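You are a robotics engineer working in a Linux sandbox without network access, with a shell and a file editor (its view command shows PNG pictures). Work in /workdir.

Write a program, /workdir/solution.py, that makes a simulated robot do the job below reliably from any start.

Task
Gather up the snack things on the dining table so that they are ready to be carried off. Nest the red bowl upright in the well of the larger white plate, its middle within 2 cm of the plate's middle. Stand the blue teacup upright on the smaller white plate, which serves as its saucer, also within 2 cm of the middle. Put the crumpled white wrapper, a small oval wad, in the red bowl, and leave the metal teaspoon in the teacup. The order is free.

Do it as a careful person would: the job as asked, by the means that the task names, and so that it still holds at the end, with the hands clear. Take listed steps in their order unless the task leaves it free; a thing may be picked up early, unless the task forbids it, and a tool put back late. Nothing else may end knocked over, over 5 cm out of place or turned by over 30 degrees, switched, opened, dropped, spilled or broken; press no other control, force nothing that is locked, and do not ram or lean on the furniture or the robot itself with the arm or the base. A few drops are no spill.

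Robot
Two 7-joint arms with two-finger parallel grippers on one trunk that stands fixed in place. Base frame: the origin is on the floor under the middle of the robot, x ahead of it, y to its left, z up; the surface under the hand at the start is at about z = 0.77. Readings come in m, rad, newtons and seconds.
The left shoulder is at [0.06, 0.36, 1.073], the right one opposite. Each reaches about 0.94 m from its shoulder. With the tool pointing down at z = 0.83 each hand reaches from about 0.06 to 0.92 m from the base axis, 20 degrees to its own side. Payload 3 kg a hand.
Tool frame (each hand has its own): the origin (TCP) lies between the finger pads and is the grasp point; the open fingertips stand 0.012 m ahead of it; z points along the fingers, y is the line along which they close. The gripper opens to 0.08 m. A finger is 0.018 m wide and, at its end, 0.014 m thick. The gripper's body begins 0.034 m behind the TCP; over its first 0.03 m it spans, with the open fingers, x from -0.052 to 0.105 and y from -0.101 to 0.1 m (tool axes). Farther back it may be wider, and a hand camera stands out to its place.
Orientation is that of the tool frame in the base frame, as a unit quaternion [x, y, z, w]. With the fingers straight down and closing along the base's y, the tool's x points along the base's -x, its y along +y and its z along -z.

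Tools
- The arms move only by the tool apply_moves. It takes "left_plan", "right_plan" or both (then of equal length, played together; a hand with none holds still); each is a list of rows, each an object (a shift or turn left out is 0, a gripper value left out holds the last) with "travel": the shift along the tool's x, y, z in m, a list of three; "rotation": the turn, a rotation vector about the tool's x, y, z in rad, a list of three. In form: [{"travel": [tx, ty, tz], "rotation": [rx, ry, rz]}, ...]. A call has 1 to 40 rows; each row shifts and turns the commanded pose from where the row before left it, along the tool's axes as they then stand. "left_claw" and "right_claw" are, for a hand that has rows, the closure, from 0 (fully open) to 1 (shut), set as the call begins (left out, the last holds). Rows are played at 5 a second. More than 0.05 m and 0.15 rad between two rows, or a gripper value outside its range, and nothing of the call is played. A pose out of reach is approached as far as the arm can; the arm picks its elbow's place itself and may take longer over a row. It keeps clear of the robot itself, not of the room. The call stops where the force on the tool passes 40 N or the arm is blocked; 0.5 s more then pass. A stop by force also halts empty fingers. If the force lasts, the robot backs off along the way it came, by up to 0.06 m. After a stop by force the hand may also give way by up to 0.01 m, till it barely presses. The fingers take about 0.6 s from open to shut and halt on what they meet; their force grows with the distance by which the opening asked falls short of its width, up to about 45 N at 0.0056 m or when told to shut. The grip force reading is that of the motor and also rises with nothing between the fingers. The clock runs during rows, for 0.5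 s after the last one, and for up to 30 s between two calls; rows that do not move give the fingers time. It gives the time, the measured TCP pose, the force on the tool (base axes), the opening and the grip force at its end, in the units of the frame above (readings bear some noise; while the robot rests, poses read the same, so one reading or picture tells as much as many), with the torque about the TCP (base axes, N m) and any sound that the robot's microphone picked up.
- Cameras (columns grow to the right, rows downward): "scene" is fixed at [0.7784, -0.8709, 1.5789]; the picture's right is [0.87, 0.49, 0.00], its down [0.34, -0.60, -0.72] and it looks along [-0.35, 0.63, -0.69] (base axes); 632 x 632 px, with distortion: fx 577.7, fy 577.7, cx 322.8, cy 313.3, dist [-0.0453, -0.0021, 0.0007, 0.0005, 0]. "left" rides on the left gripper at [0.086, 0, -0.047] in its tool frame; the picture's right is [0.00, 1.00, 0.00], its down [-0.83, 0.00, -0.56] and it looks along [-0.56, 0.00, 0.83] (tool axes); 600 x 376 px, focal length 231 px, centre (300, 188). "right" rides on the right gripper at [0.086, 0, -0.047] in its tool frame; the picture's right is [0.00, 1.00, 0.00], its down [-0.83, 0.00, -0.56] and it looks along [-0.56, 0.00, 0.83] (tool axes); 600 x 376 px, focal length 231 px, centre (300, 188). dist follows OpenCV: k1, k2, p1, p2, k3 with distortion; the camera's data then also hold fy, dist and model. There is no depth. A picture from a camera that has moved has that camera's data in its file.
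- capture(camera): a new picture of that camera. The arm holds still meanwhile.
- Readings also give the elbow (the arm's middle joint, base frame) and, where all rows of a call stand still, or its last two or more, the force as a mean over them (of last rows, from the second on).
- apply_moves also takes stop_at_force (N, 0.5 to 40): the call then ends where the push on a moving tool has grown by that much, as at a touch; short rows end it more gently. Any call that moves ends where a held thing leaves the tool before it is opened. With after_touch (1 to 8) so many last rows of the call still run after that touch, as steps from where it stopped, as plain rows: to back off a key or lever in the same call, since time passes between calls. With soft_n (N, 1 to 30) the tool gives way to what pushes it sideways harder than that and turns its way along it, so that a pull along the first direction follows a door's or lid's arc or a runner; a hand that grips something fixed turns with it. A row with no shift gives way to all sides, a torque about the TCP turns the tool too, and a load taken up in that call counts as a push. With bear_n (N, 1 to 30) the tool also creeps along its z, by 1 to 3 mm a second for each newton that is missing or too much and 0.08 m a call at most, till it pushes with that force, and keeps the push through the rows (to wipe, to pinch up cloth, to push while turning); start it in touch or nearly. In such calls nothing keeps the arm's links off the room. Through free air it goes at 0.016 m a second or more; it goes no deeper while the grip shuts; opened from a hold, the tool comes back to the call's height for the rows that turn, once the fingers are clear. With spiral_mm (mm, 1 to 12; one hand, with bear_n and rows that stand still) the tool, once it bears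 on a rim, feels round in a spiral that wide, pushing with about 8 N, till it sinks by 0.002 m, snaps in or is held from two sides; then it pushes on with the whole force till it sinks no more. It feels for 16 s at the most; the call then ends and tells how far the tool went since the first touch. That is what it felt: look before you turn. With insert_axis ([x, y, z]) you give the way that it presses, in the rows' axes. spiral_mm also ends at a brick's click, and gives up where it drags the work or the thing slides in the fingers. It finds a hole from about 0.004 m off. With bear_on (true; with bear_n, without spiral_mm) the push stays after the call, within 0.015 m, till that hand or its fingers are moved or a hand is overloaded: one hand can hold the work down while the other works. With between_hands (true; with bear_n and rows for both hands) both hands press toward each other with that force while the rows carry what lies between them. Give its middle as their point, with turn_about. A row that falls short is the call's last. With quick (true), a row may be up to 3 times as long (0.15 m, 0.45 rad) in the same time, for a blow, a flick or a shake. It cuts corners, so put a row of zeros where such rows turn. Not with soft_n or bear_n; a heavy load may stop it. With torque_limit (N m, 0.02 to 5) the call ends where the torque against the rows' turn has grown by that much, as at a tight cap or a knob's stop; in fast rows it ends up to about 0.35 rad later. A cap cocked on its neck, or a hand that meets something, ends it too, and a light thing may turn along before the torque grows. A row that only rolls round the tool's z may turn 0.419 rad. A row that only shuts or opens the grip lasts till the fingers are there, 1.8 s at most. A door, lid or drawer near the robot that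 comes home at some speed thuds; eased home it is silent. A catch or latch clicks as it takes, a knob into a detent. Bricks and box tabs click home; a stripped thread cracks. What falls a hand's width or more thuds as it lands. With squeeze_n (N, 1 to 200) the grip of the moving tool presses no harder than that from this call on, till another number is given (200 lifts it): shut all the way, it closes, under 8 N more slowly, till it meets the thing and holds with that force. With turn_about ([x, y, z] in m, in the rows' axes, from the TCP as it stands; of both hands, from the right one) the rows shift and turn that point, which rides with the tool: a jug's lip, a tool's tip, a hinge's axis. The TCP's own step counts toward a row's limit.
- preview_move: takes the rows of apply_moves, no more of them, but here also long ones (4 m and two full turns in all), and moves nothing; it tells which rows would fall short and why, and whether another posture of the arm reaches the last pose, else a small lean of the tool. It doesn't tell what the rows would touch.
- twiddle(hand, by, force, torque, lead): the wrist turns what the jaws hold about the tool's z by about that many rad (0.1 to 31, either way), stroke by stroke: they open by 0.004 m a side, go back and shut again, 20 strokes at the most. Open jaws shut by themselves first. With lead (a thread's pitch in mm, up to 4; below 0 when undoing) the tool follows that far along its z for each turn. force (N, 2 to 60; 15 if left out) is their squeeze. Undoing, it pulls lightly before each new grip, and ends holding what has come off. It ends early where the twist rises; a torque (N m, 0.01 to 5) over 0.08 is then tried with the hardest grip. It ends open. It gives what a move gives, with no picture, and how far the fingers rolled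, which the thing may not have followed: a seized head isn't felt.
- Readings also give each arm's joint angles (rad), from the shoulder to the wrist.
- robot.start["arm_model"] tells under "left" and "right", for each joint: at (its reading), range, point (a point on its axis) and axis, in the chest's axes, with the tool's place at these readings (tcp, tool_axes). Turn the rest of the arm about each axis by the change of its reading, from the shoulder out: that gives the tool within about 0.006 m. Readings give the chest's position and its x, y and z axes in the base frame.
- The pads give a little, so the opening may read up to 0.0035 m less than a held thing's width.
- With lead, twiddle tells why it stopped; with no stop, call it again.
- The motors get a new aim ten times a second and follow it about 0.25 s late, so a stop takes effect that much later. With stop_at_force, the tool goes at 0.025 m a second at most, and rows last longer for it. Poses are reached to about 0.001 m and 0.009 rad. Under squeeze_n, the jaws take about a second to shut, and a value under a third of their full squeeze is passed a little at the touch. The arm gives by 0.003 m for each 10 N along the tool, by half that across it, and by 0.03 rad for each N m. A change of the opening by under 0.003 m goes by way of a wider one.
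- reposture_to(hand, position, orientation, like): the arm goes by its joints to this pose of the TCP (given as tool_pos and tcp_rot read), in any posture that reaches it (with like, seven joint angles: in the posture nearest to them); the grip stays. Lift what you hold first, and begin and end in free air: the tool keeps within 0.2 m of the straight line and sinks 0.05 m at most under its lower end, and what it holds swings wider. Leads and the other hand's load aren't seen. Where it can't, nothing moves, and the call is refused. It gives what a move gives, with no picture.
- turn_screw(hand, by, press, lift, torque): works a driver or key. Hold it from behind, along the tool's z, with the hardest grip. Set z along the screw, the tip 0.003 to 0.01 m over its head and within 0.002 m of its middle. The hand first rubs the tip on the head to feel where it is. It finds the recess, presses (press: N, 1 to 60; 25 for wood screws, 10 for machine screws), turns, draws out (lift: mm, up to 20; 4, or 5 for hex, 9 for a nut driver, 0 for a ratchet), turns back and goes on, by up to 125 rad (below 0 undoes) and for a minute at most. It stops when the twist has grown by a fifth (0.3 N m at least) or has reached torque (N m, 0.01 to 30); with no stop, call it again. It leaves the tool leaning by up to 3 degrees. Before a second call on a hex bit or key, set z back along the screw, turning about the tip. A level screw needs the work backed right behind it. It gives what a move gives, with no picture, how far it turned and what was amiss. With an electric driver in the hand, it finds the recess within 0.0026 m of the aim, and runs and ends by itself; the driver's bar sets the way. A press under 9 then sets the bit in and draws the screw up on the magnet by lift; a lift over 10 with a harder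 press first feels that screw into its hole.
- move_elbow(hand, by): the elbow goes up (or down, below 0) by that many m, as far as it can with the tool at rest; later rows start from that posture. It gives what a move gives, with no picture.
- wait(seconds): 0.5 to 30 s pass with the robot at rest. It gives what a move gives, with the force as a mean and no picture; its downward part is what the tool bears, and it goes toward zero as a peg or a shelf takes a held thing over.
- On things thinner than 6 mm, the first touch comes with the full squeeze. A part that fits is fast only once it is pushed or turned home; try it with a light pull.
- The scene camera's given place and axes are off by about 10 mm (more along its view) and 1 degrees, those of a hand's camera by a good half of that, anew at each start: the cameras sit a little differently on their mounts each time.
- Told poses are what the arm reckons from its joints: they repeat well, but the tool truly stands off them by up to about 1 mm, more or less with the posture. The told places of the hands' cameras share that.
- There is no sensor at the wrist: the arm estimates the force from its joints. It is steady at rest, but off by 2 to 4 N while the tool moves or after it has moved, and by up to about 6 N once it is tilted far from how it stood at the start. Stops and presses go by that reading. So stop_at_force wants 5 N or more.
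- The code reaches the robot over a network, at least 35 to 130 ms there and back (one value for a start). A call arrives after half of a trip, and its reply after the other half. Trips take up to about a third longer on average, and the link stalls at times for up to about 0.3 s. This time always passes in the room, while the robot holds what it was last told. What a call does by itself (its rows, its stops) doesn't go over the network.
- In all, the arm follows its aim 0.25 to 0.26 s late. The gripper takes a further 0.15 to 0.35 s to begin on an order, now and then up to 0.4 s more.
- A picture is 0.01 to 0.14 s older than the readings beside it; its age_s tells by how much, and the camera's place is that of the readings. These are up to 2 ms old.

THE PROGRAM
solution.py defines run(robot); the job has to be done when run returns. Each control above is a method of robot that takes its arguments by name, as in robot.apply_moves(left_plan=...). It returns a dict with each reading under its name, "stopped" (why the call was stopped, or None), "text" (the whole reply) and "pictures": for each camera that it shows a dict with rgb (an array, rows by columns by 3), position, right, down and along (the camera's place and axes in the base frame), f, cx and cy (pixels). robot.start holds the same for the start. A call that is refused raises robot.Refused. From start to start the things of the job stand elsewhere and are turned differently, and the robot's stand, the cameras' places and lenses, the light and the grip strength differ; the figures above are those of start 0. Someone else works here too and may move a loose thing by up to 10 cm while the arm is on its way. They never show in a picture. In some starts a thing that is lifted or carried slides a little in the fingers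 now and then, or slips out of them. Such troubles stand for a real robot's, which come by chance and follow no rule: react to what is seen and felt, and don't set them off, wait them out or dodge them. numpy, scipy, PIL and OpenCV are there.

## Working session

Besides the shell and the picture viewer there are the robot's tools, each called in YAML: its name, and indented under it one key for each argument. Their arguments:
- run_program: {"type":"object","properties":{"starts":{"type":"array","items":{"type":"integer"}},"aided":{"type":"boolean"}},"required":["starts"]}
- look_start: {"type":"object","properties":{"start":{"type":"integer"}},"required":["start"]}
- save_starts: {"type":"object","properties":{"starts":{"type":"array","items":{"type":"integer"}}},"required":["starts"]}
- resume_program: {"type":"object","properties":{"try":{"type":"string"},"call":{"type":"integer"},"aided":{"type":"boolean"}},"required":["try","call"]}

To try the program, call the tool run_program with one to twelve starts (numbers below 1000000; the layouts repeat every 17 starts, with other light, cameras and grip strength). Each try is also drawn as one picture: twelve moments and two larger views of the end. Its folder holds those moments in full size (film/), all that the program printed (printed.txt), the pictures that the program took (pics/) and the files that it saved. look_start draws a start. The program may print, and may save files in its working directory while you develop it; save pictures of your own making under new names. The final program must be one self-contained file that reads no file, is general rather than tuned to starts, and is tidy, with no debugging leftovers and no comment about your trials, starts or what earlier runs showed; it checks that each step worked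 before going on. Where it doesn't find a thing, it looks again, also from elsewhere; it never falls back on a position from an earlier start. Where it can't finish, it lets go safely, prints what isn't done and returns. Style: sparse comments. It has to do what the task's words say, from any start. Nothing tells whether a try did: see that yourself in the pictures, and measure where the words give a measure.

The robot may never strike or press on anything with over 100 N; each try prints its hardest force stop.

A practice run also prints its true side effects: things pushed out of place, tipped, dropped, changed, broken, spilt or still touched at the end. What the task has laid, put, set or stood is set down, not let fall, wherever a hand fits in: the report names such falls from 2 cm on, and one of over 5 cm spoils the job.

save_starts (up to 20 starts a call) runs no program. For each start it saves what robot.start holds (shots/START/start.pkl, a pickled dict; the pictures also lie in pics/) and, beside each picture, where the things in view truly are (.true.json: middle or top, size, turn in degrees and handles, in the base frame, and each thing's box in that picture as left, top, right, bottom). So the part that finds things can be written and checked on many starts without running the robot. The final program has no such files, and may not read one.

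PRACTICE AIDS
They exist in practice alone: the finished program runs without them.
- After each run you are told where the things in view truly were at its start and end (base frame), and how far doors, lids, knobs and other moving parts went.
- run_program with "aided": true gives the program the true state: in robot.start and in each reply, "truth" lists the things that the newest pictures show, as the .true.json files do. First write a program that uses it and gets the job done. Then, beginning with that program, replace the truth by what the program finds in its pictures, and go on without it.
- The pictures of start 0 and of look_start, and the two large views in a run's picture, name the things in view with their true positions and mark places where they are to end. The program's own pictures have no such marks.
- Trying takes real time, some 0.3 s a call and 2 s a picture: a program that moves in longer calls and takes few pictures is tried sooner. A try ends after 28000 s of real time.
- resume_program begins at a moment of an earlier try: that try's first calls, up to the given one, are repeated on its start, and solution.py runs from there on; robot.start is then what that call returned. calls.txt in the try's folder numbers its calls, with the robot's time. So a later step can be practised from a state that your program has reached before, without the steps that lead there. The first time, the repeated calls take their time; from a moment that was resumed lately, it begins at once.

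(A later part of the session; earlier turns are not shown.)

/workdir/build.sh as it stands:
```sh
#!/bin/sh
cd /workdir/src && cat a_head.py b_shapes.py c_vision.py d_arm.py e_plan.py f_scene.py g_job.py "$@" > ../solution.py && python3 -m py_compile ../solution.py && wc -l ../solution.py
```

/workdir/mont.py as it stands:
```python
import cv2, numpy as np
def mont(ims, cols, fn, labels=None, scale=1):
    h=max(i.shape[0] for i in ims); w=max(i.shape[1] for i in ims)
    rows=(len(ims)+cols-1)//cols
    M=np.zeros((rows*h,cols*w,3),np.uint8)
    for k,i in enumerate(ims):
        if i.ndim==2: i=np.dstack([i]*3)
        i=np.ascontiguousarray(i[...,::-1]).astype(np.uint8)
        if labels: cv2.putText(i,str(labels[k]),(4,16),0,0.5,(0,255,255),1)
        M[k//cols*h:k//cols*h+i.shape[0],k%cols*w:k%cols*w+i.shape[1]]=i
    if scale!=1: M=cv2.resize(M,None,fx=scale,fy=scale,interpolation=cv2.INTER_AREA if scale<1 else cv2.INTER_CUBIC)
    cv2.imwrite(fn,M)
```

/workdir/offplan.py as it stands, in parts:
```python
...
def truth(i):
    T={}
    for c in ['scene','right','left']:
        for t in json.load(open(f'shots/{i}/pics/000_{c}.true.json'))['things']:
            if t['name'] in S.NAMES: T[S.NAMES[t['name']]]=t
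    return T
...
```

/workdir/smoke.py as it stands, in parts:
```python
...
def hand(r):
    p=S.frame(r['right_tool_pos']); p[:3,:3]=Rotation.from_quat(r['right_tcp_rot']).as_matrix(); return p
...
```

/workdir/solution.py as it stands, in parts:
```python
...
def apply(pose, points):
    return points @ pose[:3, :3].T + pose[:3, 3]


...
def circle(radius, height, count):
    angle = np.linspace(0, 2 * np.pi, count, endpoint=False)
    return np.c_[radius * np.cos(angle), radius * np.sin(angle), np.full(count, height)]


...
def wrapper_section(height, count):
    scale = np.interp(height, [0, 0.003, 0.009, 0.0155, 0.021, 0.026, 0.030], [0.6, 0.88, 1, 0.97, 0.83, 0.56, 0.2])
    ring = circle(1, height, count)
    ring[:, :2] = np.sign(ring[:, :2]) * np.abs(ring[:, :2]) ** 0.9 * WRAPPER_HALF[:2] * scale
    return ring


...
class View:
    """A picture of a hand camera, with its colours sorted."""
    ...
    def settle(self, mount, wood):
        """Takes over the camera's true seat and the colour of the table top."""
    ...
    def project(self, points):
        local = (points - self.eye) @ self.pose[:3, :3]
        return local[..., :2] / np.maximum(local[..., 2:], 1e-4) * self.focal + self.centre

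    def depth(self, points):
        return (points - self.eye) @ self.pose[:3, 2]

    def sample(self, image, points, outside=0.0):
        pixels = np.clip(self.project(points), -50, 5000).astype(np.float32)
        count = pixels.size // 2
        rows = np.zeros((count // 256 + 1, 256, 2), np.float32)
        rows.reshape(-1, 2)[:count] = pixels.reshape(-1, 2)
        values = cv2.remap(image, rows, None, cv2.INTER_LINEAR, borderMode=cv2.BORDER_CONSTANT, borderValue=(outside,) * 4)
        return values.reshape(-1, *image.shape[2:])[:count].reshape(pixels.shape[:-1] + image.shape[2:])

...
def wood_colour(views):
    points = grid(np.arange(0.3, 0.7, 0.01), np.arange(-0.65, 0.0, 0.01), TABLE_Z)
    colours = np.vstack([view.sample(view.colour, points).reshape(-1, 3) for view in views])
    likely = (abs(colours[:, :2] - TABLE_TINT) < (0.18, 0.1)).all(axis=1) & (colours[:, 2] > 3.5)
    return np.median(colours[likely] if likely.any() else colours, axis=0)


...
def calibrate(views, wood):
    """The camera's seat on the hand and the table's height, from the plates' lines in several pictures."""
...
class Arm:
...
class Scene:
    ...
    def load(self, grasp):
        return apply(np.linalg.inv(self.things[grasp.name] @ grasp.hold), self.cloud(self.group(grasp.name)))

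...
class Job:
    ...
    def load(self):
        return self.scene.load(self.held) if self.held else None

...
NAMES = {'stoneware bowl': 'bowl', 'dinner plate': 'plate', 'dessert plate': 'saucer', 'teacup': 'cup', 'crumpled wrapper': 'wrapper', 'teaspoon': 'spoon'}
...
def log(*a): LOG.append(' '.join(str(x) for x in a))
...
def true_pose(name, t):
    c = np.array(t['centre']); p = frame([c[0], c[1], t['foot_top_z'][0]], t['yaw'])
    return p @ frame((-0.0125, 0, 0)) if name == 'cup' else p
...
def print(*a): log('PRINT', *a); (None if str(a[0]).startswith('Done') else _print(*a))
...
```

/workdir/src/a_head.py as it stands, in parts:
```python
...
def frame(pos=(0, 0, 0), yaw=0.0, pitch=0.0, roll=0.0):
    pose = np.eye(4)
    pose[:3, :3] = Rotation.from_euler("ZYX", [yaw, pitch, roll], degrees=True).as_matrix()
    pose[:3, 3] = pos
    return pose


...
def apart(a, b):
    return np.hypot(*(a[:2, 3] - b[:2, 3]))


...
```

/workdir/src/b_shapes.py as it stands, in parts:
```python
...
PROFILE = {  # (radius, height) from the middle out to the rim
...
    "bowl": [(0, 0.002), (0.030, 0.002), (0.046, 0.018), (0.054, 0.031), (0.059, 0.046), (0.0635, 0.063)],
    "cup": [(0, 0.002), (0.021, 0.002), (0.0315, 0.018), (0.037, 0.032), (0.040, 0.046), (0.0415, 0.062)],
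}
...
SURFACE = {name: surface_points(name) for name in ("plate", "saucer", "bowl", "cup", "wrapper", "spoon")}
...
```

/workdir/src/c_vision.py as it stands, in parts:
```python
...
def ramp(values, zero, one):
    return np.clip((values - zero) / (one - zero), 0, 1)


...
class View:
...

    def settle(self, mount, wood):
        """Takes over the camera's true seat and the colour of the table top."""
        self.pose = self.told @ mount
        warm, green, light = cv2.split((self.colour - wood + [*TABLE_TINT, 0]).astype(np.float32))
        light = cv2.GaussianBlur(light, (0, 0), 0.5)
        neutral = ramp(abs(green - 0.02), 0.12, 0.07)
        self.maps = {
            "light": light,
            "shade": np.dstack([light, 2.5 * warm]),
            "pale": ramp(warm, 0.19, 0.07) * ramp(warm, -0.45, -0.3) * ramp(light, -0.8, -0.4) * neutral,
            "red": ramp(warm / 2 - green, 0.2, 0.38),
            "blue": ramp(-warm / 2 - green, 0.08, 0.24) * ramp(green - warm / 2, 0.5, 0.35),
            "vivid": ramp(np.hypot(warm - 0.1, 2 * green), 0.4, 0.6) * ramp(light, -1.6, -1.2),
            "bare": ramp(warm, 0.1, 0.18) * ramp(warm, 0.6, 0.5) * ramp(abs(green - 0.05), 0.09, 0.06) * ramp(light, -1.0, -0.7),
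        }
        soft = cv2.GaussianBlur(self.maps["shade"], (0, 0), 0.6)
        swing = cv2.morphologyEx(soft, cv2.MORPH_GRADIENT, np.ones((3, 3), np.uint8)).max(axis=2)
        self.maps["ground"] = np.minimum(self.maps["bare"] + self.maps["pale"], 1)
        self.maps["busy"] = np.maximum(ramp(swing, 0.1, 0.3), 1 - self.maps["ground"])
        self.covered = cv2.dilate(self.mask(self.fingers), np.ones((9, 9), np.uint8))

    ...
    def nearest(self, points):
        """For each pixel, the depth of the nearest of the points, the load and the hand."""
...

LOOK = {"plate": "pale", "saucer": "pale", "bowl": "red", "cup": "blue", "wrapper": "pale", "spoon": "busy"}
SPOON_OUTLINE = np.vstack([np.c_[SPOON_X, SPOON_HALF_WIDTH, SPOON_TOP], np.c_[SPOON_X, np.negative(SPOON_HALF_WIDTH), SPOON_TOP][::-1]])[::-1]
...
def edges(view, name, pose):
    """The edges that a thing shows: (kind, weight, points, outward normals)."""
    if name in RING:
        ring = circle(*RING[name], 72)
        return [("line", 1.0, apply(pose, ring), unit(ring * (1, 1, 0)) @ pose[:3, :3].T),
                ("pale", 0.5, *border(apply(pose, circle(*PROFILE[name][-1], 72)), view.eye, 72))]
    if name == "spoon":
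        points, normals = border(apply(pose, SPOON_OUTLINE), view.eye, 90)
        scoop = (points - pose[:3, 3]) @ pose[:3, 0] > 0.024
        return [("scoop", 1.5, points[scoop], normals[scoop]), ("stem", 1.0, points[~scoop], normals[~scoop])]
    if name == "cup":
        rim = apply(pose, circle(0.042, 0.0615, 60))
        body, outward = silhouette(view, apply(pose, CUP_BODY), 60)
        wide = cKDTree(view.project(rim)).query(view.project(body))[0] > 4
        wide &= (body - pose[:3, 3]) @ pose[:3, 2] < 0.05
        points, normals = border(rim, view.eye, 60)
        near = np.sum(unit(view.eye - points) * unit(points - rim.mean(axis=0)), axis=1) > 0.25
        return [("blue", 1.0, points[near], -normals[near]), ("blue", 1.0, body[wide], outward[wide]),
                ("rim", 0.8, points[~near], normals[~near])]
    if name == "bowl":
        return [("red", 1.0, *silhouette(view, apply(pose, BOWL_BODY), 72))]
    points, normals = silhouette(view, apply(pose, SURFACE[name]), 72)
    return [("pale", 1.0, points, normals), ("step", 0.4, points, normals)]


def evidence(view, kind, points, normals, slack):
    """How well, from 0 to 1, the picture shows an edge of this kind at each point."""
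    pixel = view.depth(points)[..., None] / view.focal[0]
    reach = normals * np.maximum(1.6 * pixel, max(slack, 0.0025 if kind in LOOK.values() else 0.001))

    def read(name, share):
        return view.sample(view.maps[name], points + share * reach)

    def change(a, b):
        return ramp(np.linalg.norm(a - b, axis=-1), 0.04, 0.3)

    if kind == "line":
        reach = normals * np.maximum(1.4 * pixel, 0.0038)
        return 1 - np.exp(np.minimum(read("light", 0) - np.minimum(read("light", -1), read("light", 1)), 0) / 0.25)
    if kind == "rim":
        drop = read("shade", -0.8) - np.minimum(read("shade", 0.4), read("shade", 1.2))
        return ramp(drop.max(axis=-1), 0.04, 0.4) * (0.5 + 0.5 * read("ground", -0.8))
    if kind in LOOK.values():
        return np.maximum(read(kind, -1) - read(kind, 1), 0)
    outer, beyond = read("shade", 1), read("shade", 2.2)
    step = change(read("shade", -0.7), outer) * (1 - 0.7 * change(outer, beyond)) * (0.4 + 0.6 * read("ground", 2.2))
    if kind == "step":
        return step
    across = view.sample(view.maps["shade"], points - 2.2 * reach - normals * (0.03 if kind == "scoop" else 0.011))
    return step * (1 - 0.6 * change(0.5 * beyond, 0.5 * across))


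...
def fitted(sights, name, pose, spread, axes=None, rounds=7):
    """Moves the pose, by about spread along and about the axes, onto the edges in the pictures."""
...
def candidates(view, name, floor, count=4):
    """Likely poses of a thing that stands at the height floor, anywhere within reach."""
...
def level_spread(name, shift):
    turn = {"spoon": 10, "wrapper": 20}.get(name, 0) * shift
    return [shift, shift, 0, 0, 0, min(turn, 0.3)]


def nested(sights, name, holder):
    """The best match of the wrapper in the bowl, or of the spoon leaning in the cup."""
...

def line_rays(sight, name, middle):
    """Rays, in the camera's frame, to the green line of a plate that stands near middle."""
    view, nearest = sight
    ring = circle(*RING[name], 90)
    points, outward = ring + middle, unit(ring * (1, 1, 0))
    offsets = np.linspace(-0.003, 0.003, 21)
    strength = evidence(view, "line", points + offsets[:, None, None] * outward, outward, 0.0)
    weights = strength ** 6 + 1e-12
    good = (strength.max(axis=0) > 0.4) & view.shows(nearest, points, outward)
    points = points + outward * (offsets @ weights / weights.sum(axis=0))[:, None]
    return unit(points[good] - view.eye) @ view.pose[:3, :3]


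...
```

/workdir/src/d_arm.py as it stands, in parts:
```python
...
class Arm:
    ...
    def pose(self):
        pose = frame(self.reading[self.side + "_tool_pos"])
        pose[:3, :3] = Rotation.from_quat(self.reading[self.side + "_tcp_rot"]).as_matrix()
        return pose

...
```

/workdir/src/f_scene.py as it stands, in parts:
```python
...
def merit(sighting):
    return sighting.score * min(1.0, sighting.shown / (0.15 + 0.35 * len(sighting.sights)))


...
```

View /workdir/v/a.png

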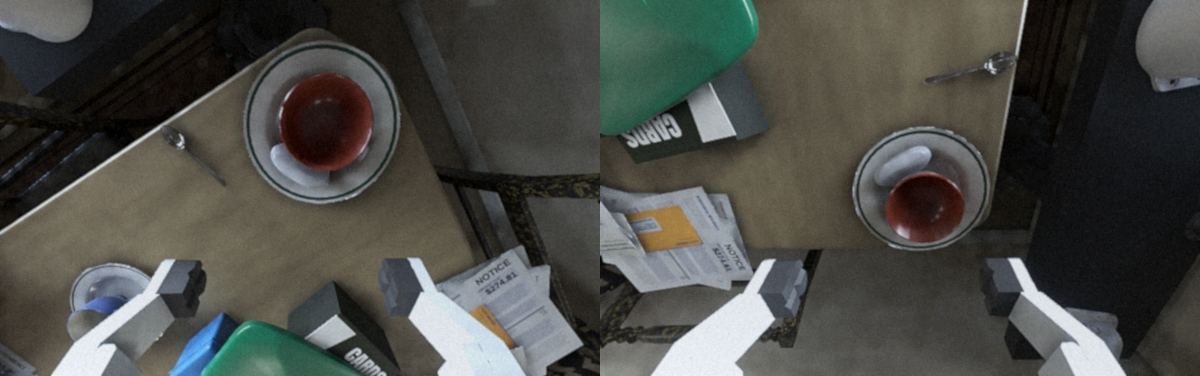

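```bash
cd /workdir && cat > lib2.py <<'E'
import solution as S, numpy as np, pickle, cv2, glob, time
from mont import mont
np.set_printoptions(precision=2,suppress=True,linewidth=200)
def views(run,upto=10**6):
    st,L=pickle.load(open(f'runs/{run}/log.pkl','rb')); vs=[]; truth={}
    for n,(k,kw,r) in enumerate(L[:upto],1):
        if k=='apply_moves': last=r
        for t in r.get('truth',[]):
            if t['name'] in S.NAMES: truth[S.NAMES[t['name']]]=t
        if k=='capture':
            a=S.Arm(type('R',(),{'start':last}),'right'); v=S.View(r['pictures']['right'],a.pose,a.opening)
            v.n,v.truth,v.hand,v.rgb,v.holds=n,dict(truth),a.pose,r['pictures']['right']['rgb'],a.holds; vs.append(v)
    try: w,m,t=pickle.load(open(f'runs/{run}/cal.pkl','rb'))
    except FileNotFoundError:
        w=S.wood_colour(vs[:6]); m,t=S.calibrate(vs[:6],w); pickle.dump((w,m,t),open(f'runs/{run}/cal.pkl','wb'))
    for v in vs: v.settle(m,w)
    return vs,w,m,t
def crop(v,c,r,size=200,img=None,P=None):
    q=v.project(np.array(c,float)); rr=r*v.focal[0]/v.depth(np.array(c,float)); k=size/2/rr
    A=np.array([[k,0,size/2-k*q[0]],[0,k,size/2-k*q[1]]])
    im=cv2.warpAffine(v.rgb if img is None else np.dstack([255*img.clip(0,1)]*3).astype(np.uint8),A,(size,size),flags=cv2.INTER_CUBIC)
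    for p in ([] if P is None else v.project(P)): cv2.circle(im,tuple(np.round(A@[*p,1]).astype(int).tolist()),1,(255,255,0),-1)
    return im
E
python3 - <<'E'
from lib2 import *
for i in (2,3,6,7,12,13,14,16):
    vs,w,m,t=views(f'011_start{i}',70 if i!=7 else 130); out=[]
    def col(v,P):
        c=v.sample(v.colour,P)-w+[*S.TABLE_TINT,0]; return np.percentile(c[:,0],[10,50,90]),np.median(c[:,1:],axis=0)
    v=vs[3]; W=S.apply(S.true_pose('wrapper',v.truth['wrapper']),np.vstack([S.wrapper_section(z,30) for z in (0.022,0.026,0.03)]))
    P=S.apply(S.true_pose('plate',v.truth['plate']),np.vstack([S.circle(r,z,40) for r,z in ((.05,.005),(.08,.012),(.1,.02))]))
    print(i,'wrapper',*col(v,W),'plate',*col(v,P))
    if i==7:
        ims=[]
        for v in [v for v in vs if v.n>=92][:4]:
            c=v.truth['plate']['centre']; sh=v.maps['shade']
            ims.append(np.vstack([crop(v,c,0.14,250),crop(v,c,0.14,250,cv2.GaussianBlur(sh[...,1],(0,0),1)/2.5*-4+0.4)]))
        mont(ims,4,'v/a.png')
E
```

```text
2 wrapper [-0.13 -0.11 -0.09] [-0.02  0.61] plate [-0.04 -0.03  0.01] [-0.    0.42]
3 wrapper [-0.1  -0.09 -0.03] [-0.01  0.59] plate [-0.01  0.01  0.05] [0.01 0.47]
6 wrapper [-0.09 -0.08 -0.03] [-0.01  0.52] plate [-0.04 -0.02  0.04] [0.   0.39]
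7 wrapper [-0.1  -0.08 -0.01] [-0.01  0.55] plate [-0.02  0.01  0.06] [0.01 0.4 ]
12 wrapper [-0.11 -0.09 -0.07] [-0.01  0.64] plate [-0.03 -0.    0.03] [0.  0.5]
13 wrapper [-0.09 -0.08 -0.02] [-0.01  0.58] plate [-0.02 -0.    0.04] [0.01 0.45]
14 wrapper [-0.08 -0.05 -0.02] [-0.01  0.53] plate [-0.    0.01  0.05] [0.   0.51]
16 wrapper [-0.09 -0.08 -0.06] [-0.01  0.62] plate [-0.01  0.01  0.05] [0.   0.56]
```

View /workdir/v/a.png

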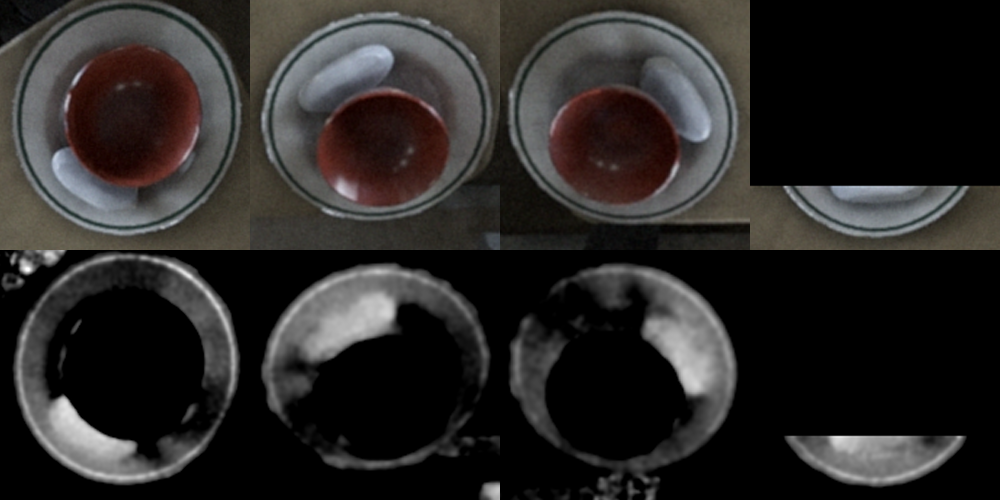

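```bash
cd /workdir/src && cat > /workdir/ed.py <<'E'
def sub(f,a,b):
    f='/workdir/src/'+f; s=open(f).read(); assert s.count(a)==1,(f,a,s.count(a)); open(f,'w').write(s.replace(a,b))
def between(f,a,b,new):
    f='/workdir/src/'+f; s=open(f).read(); assert s.count(a)==1,(f,a,s.count(a)); i=s.index(a); j=s.index(b,i+1); open(f,'w').write(s[:i]+new+s[j:])
E
cd /workdir && python3 - <<'E'
from ed import *
sub('c_vision.py','''    def settle(self, mount, wood):
        """Takes over the camera's true seat and the colour of the table top."""''','''    def settle(self, mount, wood, china=0.0):
        """Takes over the camera's true seat, the colour of the table top and the warmth of the plates."""''')
sub('c_vision.py','''        self.maps["ground"] =''','''        self.maps["paper"] = self.maps["pale"] * ramp(cv2.GaussianBlur(warm, (0, 0), 1.0) - china, -0.015, -0.06)
        self.maps["ground"] =''')
sub('c_vision.py','''"wrapper": "pale", "spoon"''','''"wrapper": "paper", "spoon"''')
sub('c_vision.py','''    return [("pale", 1.0, points, normals), ("step", 0.4, points, normals)]''','''    return [("paper", 1.0, points, normals), ("step", 0.4, points, normals)]''')
sub('c_vision.py','''    if kind in LOOK.values():
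        return np.maximum(read(kind, -1) - read(kind, 1), 0)
''','''    if kind == "paper":
        inside = view.sample(view.maps[kind], points - reach - 0.006 * normals)
        on_wood = np.maximum(read("pale", -1) - read("pale", 1), 0) * (0.3 + 0.7 * inside)
        return np.maximum(on_wood, (read(kind, -1.5) - read(kind, 1.5)) * read("pale", 1))
    if kind in LOOK.values():
        return np.maximum(read(kind, -1) - read(kind, 1), 0)
''')
sub('c_vision.py','''def line_rays(''','''def china_warmth(views, plates):
    points = np.vstack([apply(pose, circle(*PROFILE[name][2], 60)) for name, pose in plates.items()])
    warm = np.concatenate([view.sample(view.maps["shade"], points)[:, 1] / 2.5 for view in views])
    pale = np.concatenate([view.sample(view.maps["pale"] * (1 - view.covered), points) for view in views])
    return np.median(warm[pale > 0.5])


def line_rays(''')
E
./build.sh dev2.py; cat > wr.py <<'E'
from lib2 import *
import sys
rows={}
for i in (2,3,6,7,12,13,14,16):
    vs,w,m,t=views(f'011_start{i}',180 if i==7 else 999)
    ch=S.china_warmth(vs[:6],{n:S.true_pose(n,vs[5].truth[n]) for n in S.RING})
    for k,v in enumerate(vs):
        v.settle(m,w,ch); T=v.truth if k>5 else vs[5].truth
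        if v.holds and abs(v.hand[:3,3]-T['wrapper']['centre']).max()<0.04: continue
        tw=T['wrapper']; inb=np.hypot(*(np.array(tw['centre'])-T['bowl']['centre'])[:2])<0.03; onp=not inb and tw['centre'][2]>0.788
        others=[S.true_pose(n,x) for n,x in T.items() if n in S.VESSELS]
        pts=np.vstack([S.apply(S.true_pose(n,x),S.SURFACE[n]) for n,x in T.items() if n!='wrapper' and x['tilt']<6]); sg=[(v,v.nearest(pts))]
        P=S.frame((*tw['centre'][:2],tw['centre'][2]-0.0155),tw['yaw']); d=np.linalg.norm(v.eye-P[:3,3]); high=v.hand[2,3]>0.93
        if inb:
            if S.apart(v.hand,P)<0.08 and high: s=S.nested(sg,'wrapper',S.true_pose('bowl',T['bowl'])); rows.setdefault('nested',[]).append((s.score,s.shown,0))
        else:
            s=S.fitted(sg,'wrapper',P,S.level_spread('wrapper',0.004))
            if s.shown>0.5 and (high or d<0.2): rows.setdefault(('plate' if onp else 'table',('far' if d>0.36 else 'insp') if high else 'low'),[]).append((s.score,s.shown,1000*S.apart(s.pose,P)))
            B=S.true_pose('bowl',T['bowl'])
            if S.apart(v.hand,B)<0.08 and high: s=S.nested(sg,'wrapper',B); rows.setdefault('empty',[]).append((s.score,s.shown,0))
        if high:
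            C=S.candidates(v,'wrapper',0.77,3); F=[S.fitted(sg,'wrapper',p,S.level_spread('wrapper',0.005)) for p in C]
            if not inb and s.shown>0.7: rows.setdefault(('cand',onp),[]).append((float(any(S.apart(p,P)<0.02 for p in C)),1,0))
            for f in F:
                if S.apart(f.pose,P)>0.04 and all(S.apart(f.pose,o)>0.04 for o in others):
                    rows.setdefault('false',[]).append((S.merit(f),f.shown,0))
                    if S.merit(f)>0.45: print('false',i,v.n,round(f.score,2),round(f.shown,2),f.pose[:2,3])
for k,r in sorted(rows.items(),key=str):
    r=np.array(r); print(k,len(r),'score',np.percentile(r[:,0],[0,5,25,50,95,100]),'err',np.percentile(r[:,2],[50,95,100]))
E
python3 wr.py
```

```text
1385 ../solution.py
false 2 4 0.52 0.62 [ 0.58 -0.85]
false 2 22 0.47 0.53 [ 0.35 -0.75]
false 2 41 0.45 0.85 [ 0.57 -0.84]
false 2 104 0.69 0.44 [ 0.58 -0.47]
false 2 111 0.52 0.75 [ 0.8  -0.86]
false 2 111 0.48 0.75 [ 0.91 -0.49]
false 2 114 0.48 0.58 [ 0.8  -0.85]
false 2 123 0.51 0.74 [ 0.8  -0.86]
false 2 123 0.46 0.78 [ 0.91 -0.49]
false 3 10 0.47 0.89 [ 0.76 -0.22]
false 3 16 0.46 0.76 [ 0.36 -0.78]
false 3 41 0.46 0.72 [ 0.34 -0.73]
false 3 41 0.51 0.78 [ 0.91 -0.52]
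false 3 118 0.49 0.76 [ 0.5  -0.54]
false 3 133 0.72 0.46 [ 0.58 -0.6 ]
false 3 133 0.61 0.44 [ 0.62 -0.51]
false 6 4 0.55 0.74 [ 0.89 -0.48]
false 6 7 0.56 1.0 [ 0.86 -0.58]
false 6 7 0.48 1.0 [ 0.52 -0.89]
false 6 16 0.63 0.48 [ 0.27 -0.82]
false 6 41 0.52 0.62 [ 0.86 -0.57]
false 6 41 0.49 0.78 [ 0.86 -0.53]
false 6 128 0.45 0.75 [ 0.74 -0.9 ]
false 6 131 0.83 0.47 [ 0.86 -0.57]
false 6 140 0.47 0.68 [ 0.75 -0.9 ]
false 7 4 0.46 1.0 [ 0.21 -0.84]
false 7 7 0.46 1.0 [ 0.59 -0.92]
false 7 7 0.54 0.65 [ 0.77 -0.26]
false 7 13 0.59 1.0 [ 0.76 -0.25]
false 7 50 0.51 0.68 [ 0.91 -0.53]
false 7 50 0.5 0.76 [ 0.91 -0.57]
false 7 92 0.63 1.0 [ 0.76 -0.28]
false 7 92 0.54 1.0 [ 0.76 -0.25]
false 7 95 0.59 1.0 [ 0.76 -0.25]
false 7 98 0.46 0.58 [ 0.5  -0.57]
false 7 98 0.58 0.62 [ 0.49 -0.6 ]
false 7 101 0.47 0.86 [ 0.5  -0.56]
false 7 101 0.47 1.0 [ 0.21 -0.84]
false 7 104 0.51 0.82 [ 0.5  -0.59]
false 7 110 0.6 1.0 [ 0.76 -0.25]
false 7 113 0.49 0.99 [ 0.5  -0.56]
false 7 113 0.6 0.77 [ 0.49 -0.59]
false 7 134 0.68 0.44 [ 0.58 -0.53]
false 7 141 0.6 0.68 [ 0.91 -0.57]
false 7 141 0.51 0.71 [ 0.91 -0.54]
false 7 141 0.58 0.78 [ 0.49 -0.57]
false 7 144 0.54 0.82 [ 0.5  -0.57]
false 7 144 0.59 0.73 [ 0.51 -0.54]
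false 7 147 0.64 0.39 [ 0.77 -0.26]
false 7 147 0.48 0.48 [ 0.75 -0.24]
false 7 150 0.47 0.81 [ 0.5 -0.6]
false 7 156 0.47 0.77 [ 0.5  -0.61]
false 7 159 0.47 0.89 [ 0.5  -0.56]
false 7 159 0.58 0.78 [ 0.49 -0.58]
false 7 162 0.53 0.86 [ 0.49 -0.59]
false 7 165 0.49 0.47 [0.91 0.07]
false 7 168 0.59 1.0 [ 0.76 -0.25]
false 7 168 0.52 1.0 [ 0.76 -0.24]
false 7 171 0.49 1.0 [ 0.5  -0.56]
false 7 171 0.59 0.78 [ 0.49 -0.59]
false 12 4 0.55 0.56 [ 0.57 -0.85]
false 12 7 0.46 1.0 [ 0.56 -0.84]
false 12 16 0.46 0.68 [ 0.36 -0.78]
false 12 19 0.52 0.74 [ 0.17 -0.47]
false 12 22 0.48 0.7 [ 0.34 -0.75]
false 12 41 0.54 0.7 [ 0.91 -0.52]
false 12 41 0.53 0.64 [ 0.91 -0.48]
false 12 102 0.47 0.6 [ 0.36 -0.76]
false 12 102 0.74 0.38 [ 0.57 -0.84]
false 12 104 0.46 0.61 [ 0.55 -0.86]
false 12 114 0.51 0.67 [ 0.37 -0.75]
false 13 4 0.46 0.78 [ 0.58 -0.85]
false 13 22 0.54 0.6 [ 0.36 -0.75]
false 13 41 0.46 0.68 [ 0.34 -0.73]
false 13 104 0.47 0.81 [ 0.57 -0.84]
false 13 111 0.49 0.46 [ 0.72 -0.93]
false 13 114 0.46 0.62 [ 0.8  -0.85]
false 13 114 0.7 0.36 [ 0.91 -0.52]
false 13 123 0.54 0.43 [ 0.72 -0.93]
false 13 123 0.75 0.34 [ 0.91 -0.53]
false 14 7 0.49 1.0 [ 0.63 -0.87]
false 14 19 0.49 0.49 [ 0.52 -0.84]
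false 14 22 0.55 0.52 [ 0.29 -0.75]
false 14 41 0.53 0.55 [ 0.29 -0.73]
false 14 66 0.48 0.81 [ 0.14 -0.45]
false 14 114 0.51 0.95 [ 0.63 -0.87]
false 14 114 0.51 0.53 [ 0.32 -0.75]
false 16 4 0.51 0.82 [ 0.57 -0.84]
false 16 7 0.47 1.0 [ 0.56 -0.84]
false 16 13 0.51 1.0 [ 0.76 -0.19]
false 16 16 0.46 0.78 [ 0.37 -0.78]
false 16 22 0.47 0.71 [ 0.37 -0.76]
false 16 41 0.46 0.75 [ 0.46 -0.88]
false 16 89 0.6 0.49 [ 0.62 -0.5 ]
false 16 104 0.72 0.43 [ 0.63 -0.52]
false 16 104 0.68 0.4 [ 0.51 -0.49]
false 16 111 0.49 0.86 [ 0.92 -0.54]
false 16 111 0.49 0.65 [ 0.8  -0.85]
false 16 114 0.57 0.74 [ 0.51 -0.58]
false 16 114 0.61 0.55 [ 0.93 -0.54]
false 16 117 0.46 1.0 [ 0.77 -0.2 ]
false 16 123 0.59 0.75 [ 0.92 -0.54]
false 16 123 0.52 0.76 [ 0.93 -0.54]
false 16 123 0.53 0.59 [ 0.81 -0.84]
empty 17 score [0.06 0.06 0.06 0.06 0.07 0.07] err [0. 0. 0.]
false 341 score [0.02 0.09 0.3  0.37 0.58 0.77] err [0. 0. 0.]
nested 21 score [0.29 0.3  0.41 0.48 0.54 0.57] err [0. 0. 0.]
('cand', False) 87 score [0. 0. 1. 1. 1. 1.] err [0. 0. 0.]
('cand', True) 11 score [0.  0.  0.5 1.  1.  1. ] err [0. 0. 0.]
('plate', 'far') 11 score [0.4  0.4  0.41 0.48 0.55 0.59] err [ 5.59 12.79 13.42]
('plate', 'insp') 2 score [0.31 0.33 0.39 0.46 0.59 0.6 ] err [4.45 6.53 6.77]
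('table', 'far') 61 score [0.48 0.54 0.67 0.77 0.88 0.9 ] err [ 3.81  6.79 11.26]
('table', 'insp') 18 score [0.48 0.59 0.73 0.81 0.92 0.92] err [2.04 4.71 5.31]
('table', 'low') 20 score [0.55 0.6  0.73 0.79 0.89 0.9 ] err [2.84 7.98 8.5 ]
```

```bash
cd /workdir && wc -l src/*.py && cat src/a_head.py src/b_shapes.py
```

```text
  121 src/a_head.py
   96 src/b_shapes.py
  435 src/c_vision.py
   71 src/d_arm.py
   79 src/dev1.py
   67 src/dev2.py
  128 src/e_plan.py
  148 src/f_job.py
  145 src/f_scene.py
  322 src/g_job.py
  148 src/old_f_job.py
   23 src/spy.py
   30 src/t1.py
 1813 total
"""Bowl onto the dinner plate, cup onto the saucer, wrapper into the bowl, spoon into the cup."""
import contextlib
import itertools

import cv2
import numpy as np
from scipy import ndimage
from scipy.optimize import least_squares
from scipy.spatial import cKDTree
from scipy.spatial.transform import Rotation

TABLE_Z = 0.77
SHOULDER = np.array([0.06, -0.36, 1.073])
DOWN = np.diag([-1.0, 1.0, -1.0])
CAMERA = np.array([0.086, 0.0, -0.047])
CAMERA_AXIS = np.array([-0.563, 0.0, 0.8265])
FULL_OPEN = 0.08
HOLDER = {"cup": "saucer", "bowl": "plate", "wrapper": "bowl", "spoon": "cup"}
VESSELS = ("cup", "bowl")


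class Setback(Exception):
    """A step did not go as planned."""


class Blocked(Setback):
    """There is no room for a step."""


# ---------------------------------------------------------------- frames

def frame(pos=(0, 0, 0), yaw=0.0, pitch=0.0, roll=0.0):
    pose = np.eye(4)
    pose[:3, :3] = Rotation.from_euler("ZYX", [yaw, pitch, roll], degrees=True).as_matrix()
    pose[:3, 3] = pos
    return pose


def tool(pos, yaw=0.0, pitch=0.0, roll=0.0):
    """Pose of a hand that points down; a positive pitch raises its camera side."""
    pose = frame(pos, yaw, pitch, roll)
    pose[:3, :3] = pose[:3, :3] @ DOWN
    return pose


def apply(pose, points):
    return points @ pose[:3, :3].T + pose[:3, 3]


def shifted(pose, shift):
    pose = pose.copy()
    pose[:3, 3] += shift
    return pose


def raised(pose, height):
    return shifted(pose, (0, 0, height))


def backed(pose, distance):
    return shifted(pose, -distance * pose[:3, 2])


def tilt(pose):
    return np.degrees(np.arccos(min(1.0, abs(pose[2, 2]))))


def heading(pose):
    return np.degrees(np.arctan2(pose[1, 0], pose[0, 0]))


def apart(a, b):
    return np.hypot(*(a[:2, 3] - b[:2, 3]))


def wrist_middle(pos):
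    """The yaw at which the last joint is in the middle of its range."""
    return np.degrees(np.arctan2(pos[1] - SHOULDER[1], pos[0] - SHOULDER[0])) + 45


def coordinates(pose):
    yaw, pitch, roll = Rotation.from_matrix(pose[:3, :3] @ DOWN).as_euler("ZYX", degrees=True)
    middle = wrist_middle(pose[:3, 3])
    return np.r_[pose[:3, 3], (yaw - middle + 180) % 360 - 180 + middle, pitch, roll]


def between(start, end, step, turn, ease=False):
    """Poses from just after start to end, at most step metres and turn degrees apart."""
    a, b = coordinates(start), coordinates(end)
    turning = np.hypot(b[3] - a[3], np.hypot(*(b - a)[4:])) + 0.5 * min(abs(b[3] - a[3]), np.hypot(*(b - a)[4:]))
    count = max(np.linalg.norm((b - a)[:3]) / step, turning / turn, 1e-6)
    count = int(np.ceil(count * (1.5 if ease else 1)))
    share = np.arange(1, count + 1) / count
    if ease:
        share = share * share * (3 - 2 * share)
    return [tool(c[:3], *c[3:]) for c in a + share[:, None] * (b - a)]


def along(poses, step, turn, ease=False):
    return [p for a, b in zip(poses, poses[1:]) for p in between(a, b, step, turn, ease)]


def viewpoint(target, distance, yaw, pitch):
    pose = tool(target, yaw, pitch)
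    return shifted(pose, -pose[:3, :3] @ (CAMERA + distance * CAMERA_AXIS))


def strain(pose):
    """Cost of a hand pose that folds, stretches, twists or tilts the arm."""
    axis = pose[:3, 2]
    arm = pose[:3, 3] - 0.207 * axis - SHOULDER
    reach = np.hypot(np.linalg.norm(np.cross(arm, axis)) - 0.088, arm @ axis)
    twist = abs(coordinates(pose)[3] - wrist_middle(pose[:3, 3]))
    return (max(0, 0.24 - reach) / 0.02 + max(0, reach - 0.66) / 0.02
            + max(0, twist - 125) / 12 + (tilt(pose) / 45) ** 2)


def effort(start, goal):
    return strain(goal) + abs(coordinates(goal)[3] - coordinates(start)[3]) / 250


# ---------------------------------------------------------------- shapes
# A thing's frame has its origin under its middle, z up, x toward the cup's handle or the spoon's bowl.

PROFILE = {  # (radius, height) from the middle out to the rim
    "plate": [(0, 0.005), (0.066, 0.005), (0.090, 0.018), (0.125, 0.024)],
    "saucer": [(0, 0.005), (0.048, 0.005), (0.068, 0.015), (0.095, 0.020)],
    "bowl": [(0, 0.002), (0.030, 0.002), (0.046, 0.018), (0.054, 0.031), (0.059, 0.046), (0.0635, 0.063)],
    "cup": [(0, 0.002), (0.021, 0.002), (0.0315, 0.018), (0.037, 0.032), (0.040, 0.046), (0.0415, 0.062)],
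}
MIDDLE = {"bowl": np.zeros(3), "cup": np.array([0.005, 0, 0])}  # the cup's lies a little toward its handle
WRAPPER_HALF = np.array([0.053, 0.031, 0.0155])
SPOON_X = [-0.070, -0.067, -0.050, -0.030, -0.010, 0.012, 0.022, 0.027, 0.034, 0.045, 0.056, 0.065, 0.070]
SPOON_HALF_WIDTH = [0.002, 0.0052, 0.0052, 0.0045, 0.0033, 0.0022, 0.0025, 0.007, 0.012, 0.0143, 0.013, 0.008, 0.001]
SPOON_TOP = [0.003, 0.003, 0.002, 0.005, 0.009, 0.012, 0.012, 0.012, 0.012, 0.012, 0.012, 0.012, 0.012]
SPOON_UNDER = [0.001, 0.001, 0.000, 0.003, 0.007, 0.010, 0.010, 0.007, 0.003, 0.000, 0.002, 0.007, 0.011]


def circle(radius, height, count):
    angle = np.linspace(0, 2 * np.pi, count, endpoint=False)
    return np.c_[radius * np.cos(angle), radius * np.sin(angle), np.full(count, height)]


def resampled(line, step):
    line = np.asarray(line, float)
    run_length = np.r_[0, np.cumsum(np.linalg.norm(np.diff(line, axis=0), axis=1))]
    marks = np.linspace(0, run_length[-1], int(run_length[-1] / step) + 2)
    return np.column_stack([np.interp(marks, run_length, column) for column in line.T])


def wrapper_section(height, count):
    scale = np.interp(height, [0, 0.003, 0.009, 0.0155, 0.021, 0.026, 0.030], [0.6, 0.88, 1, 0.97, 0.83, 0.56, 0.2])
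    ring = circle(1, height, count)
    ring[:, :2] = np.sign(ring[:, :2]) * np.abs(ring[:, :2]) ** 0.9 * WRAPPER_HALF[:2] * scale
    return ring


def surface_points(name):
    if name == "wrapper":
        return np.vstack([wrapper_section(z, 48) for z in (0, 0.003, 0.009, 0.0155, 0.021, 0.026, 0.030)])
    if name == "spoon":
        edge = resampled(np.c_[SPOON_X, SPOON_HALF_WIDTH, SPOON_TOP], 0.005)
        keel = resampled(np.c_[SPOON_X, np.zeros(len(SPOON_X)), SPOON_UNDER], 0.005)
        return np.vstack([edge, edge * (1, -1, 1), keel])
    step = 0.006 if name in ("cup", "bowl") else 0.009
    rings = [circle(r, z, int(2 * np.pi * r / step) + 1) for r, z in resampled(PROFILE[name], step)]
    if name == "cup":
        handle = resampled([(0.042, 0, 0.053), (0.060, 0, 0.056), (0.069, 0, 0.046), (0.062, 0, 0.029), (0.036, 0, 0.018)], step)
        rings += [handle + (0, side, 0) for side in (-0.005, 0.005)]
    return np.vstack(rings)


SURFACE = {name: surface_points(name) for name in ("plate", "saucer", "bowl", "cup", "wrapper", "spoon")}

HAND_BOXES = np.array([  # low and high corner in the tool frame
    [(-0.015, -0.101, -0.055), (0.015, 0.101, -0.034)],
    [(-0.024, -0.102, -0.080), (0.024, 0.102, -0.055)],
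    [(-0.032, -0.104, -0.125), (0.032, 0.104, -0.080)],
    [(-0.053, -0.020, -0.105), (-0.025, 0.020, -0.047)],
    [(0.074, -0.023, -0.080), (0.102, 0.023, -0.040)],
    [(0.100, -0.023, -0.076), (0.112, 0.023, -0.048)],
    [(0.025, -0.012, -0.120), (0.090, 0.012, -0.062)],
    [(-0.075, -0.075, -0.300), (0.075, 0.075, -0.120)],
])
FINGER_BOXES = np.array([
    [(-0.009, 0.000, 0.002), (0.009, 0.0145, 0.012)],
    [(-0.009, 0.000, -0.008), (0.009, 0.0175, 0.002)],
    [(-0.010, 0.006, -0.014), (0.010, 0.0205, -0.008)],
    [(-0.010, 0.006, -0.021), (0.010, 0.0235, -0.014)],
    [(-0.011, 0.010, -0.034), (0.011, 0.0270, -0.021)],
])


def finger_boxes(opening):
    one = FINGER_BOXES + (0, opening / 2, 0)
    return np.concatenate([one, np.sort(one * (1, -1, 1), axis=1)])


def corners(boxes):
    return np.stack([boxes[:, pick, [0, 1, 2]] for pick in itertools.product((0, 1), repeat=3)], axis=1)


def box_gap(boxes, pose, points):
    """Least distance from the points to the boxes of a hand at this pose; negative inside."""
    local = ((points - pose[:3, 3]) @ pose[:3, :3]).astype(np.float32)
    near = (local > boxes[:, 0].min(0) - 0.04).all(1) & (local < boxes[:, 1].max(0) + 0.04).all(1)
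    if not near.any():
        return 0.04
    boxes = boxes.astype(np.float32)
    out = np.maximum(boxes[:, :1] - local[near], local[near] - boxes[:, 1:])
    return min(0.04, float((np.linalg.norm(np.maximum(out, 0), axis=2) + np.minimum(out.max(2), 0)).min()))


def lowest(boxes, pose):
    return apply(pose, corners(boxes))[..., 2].min()
```

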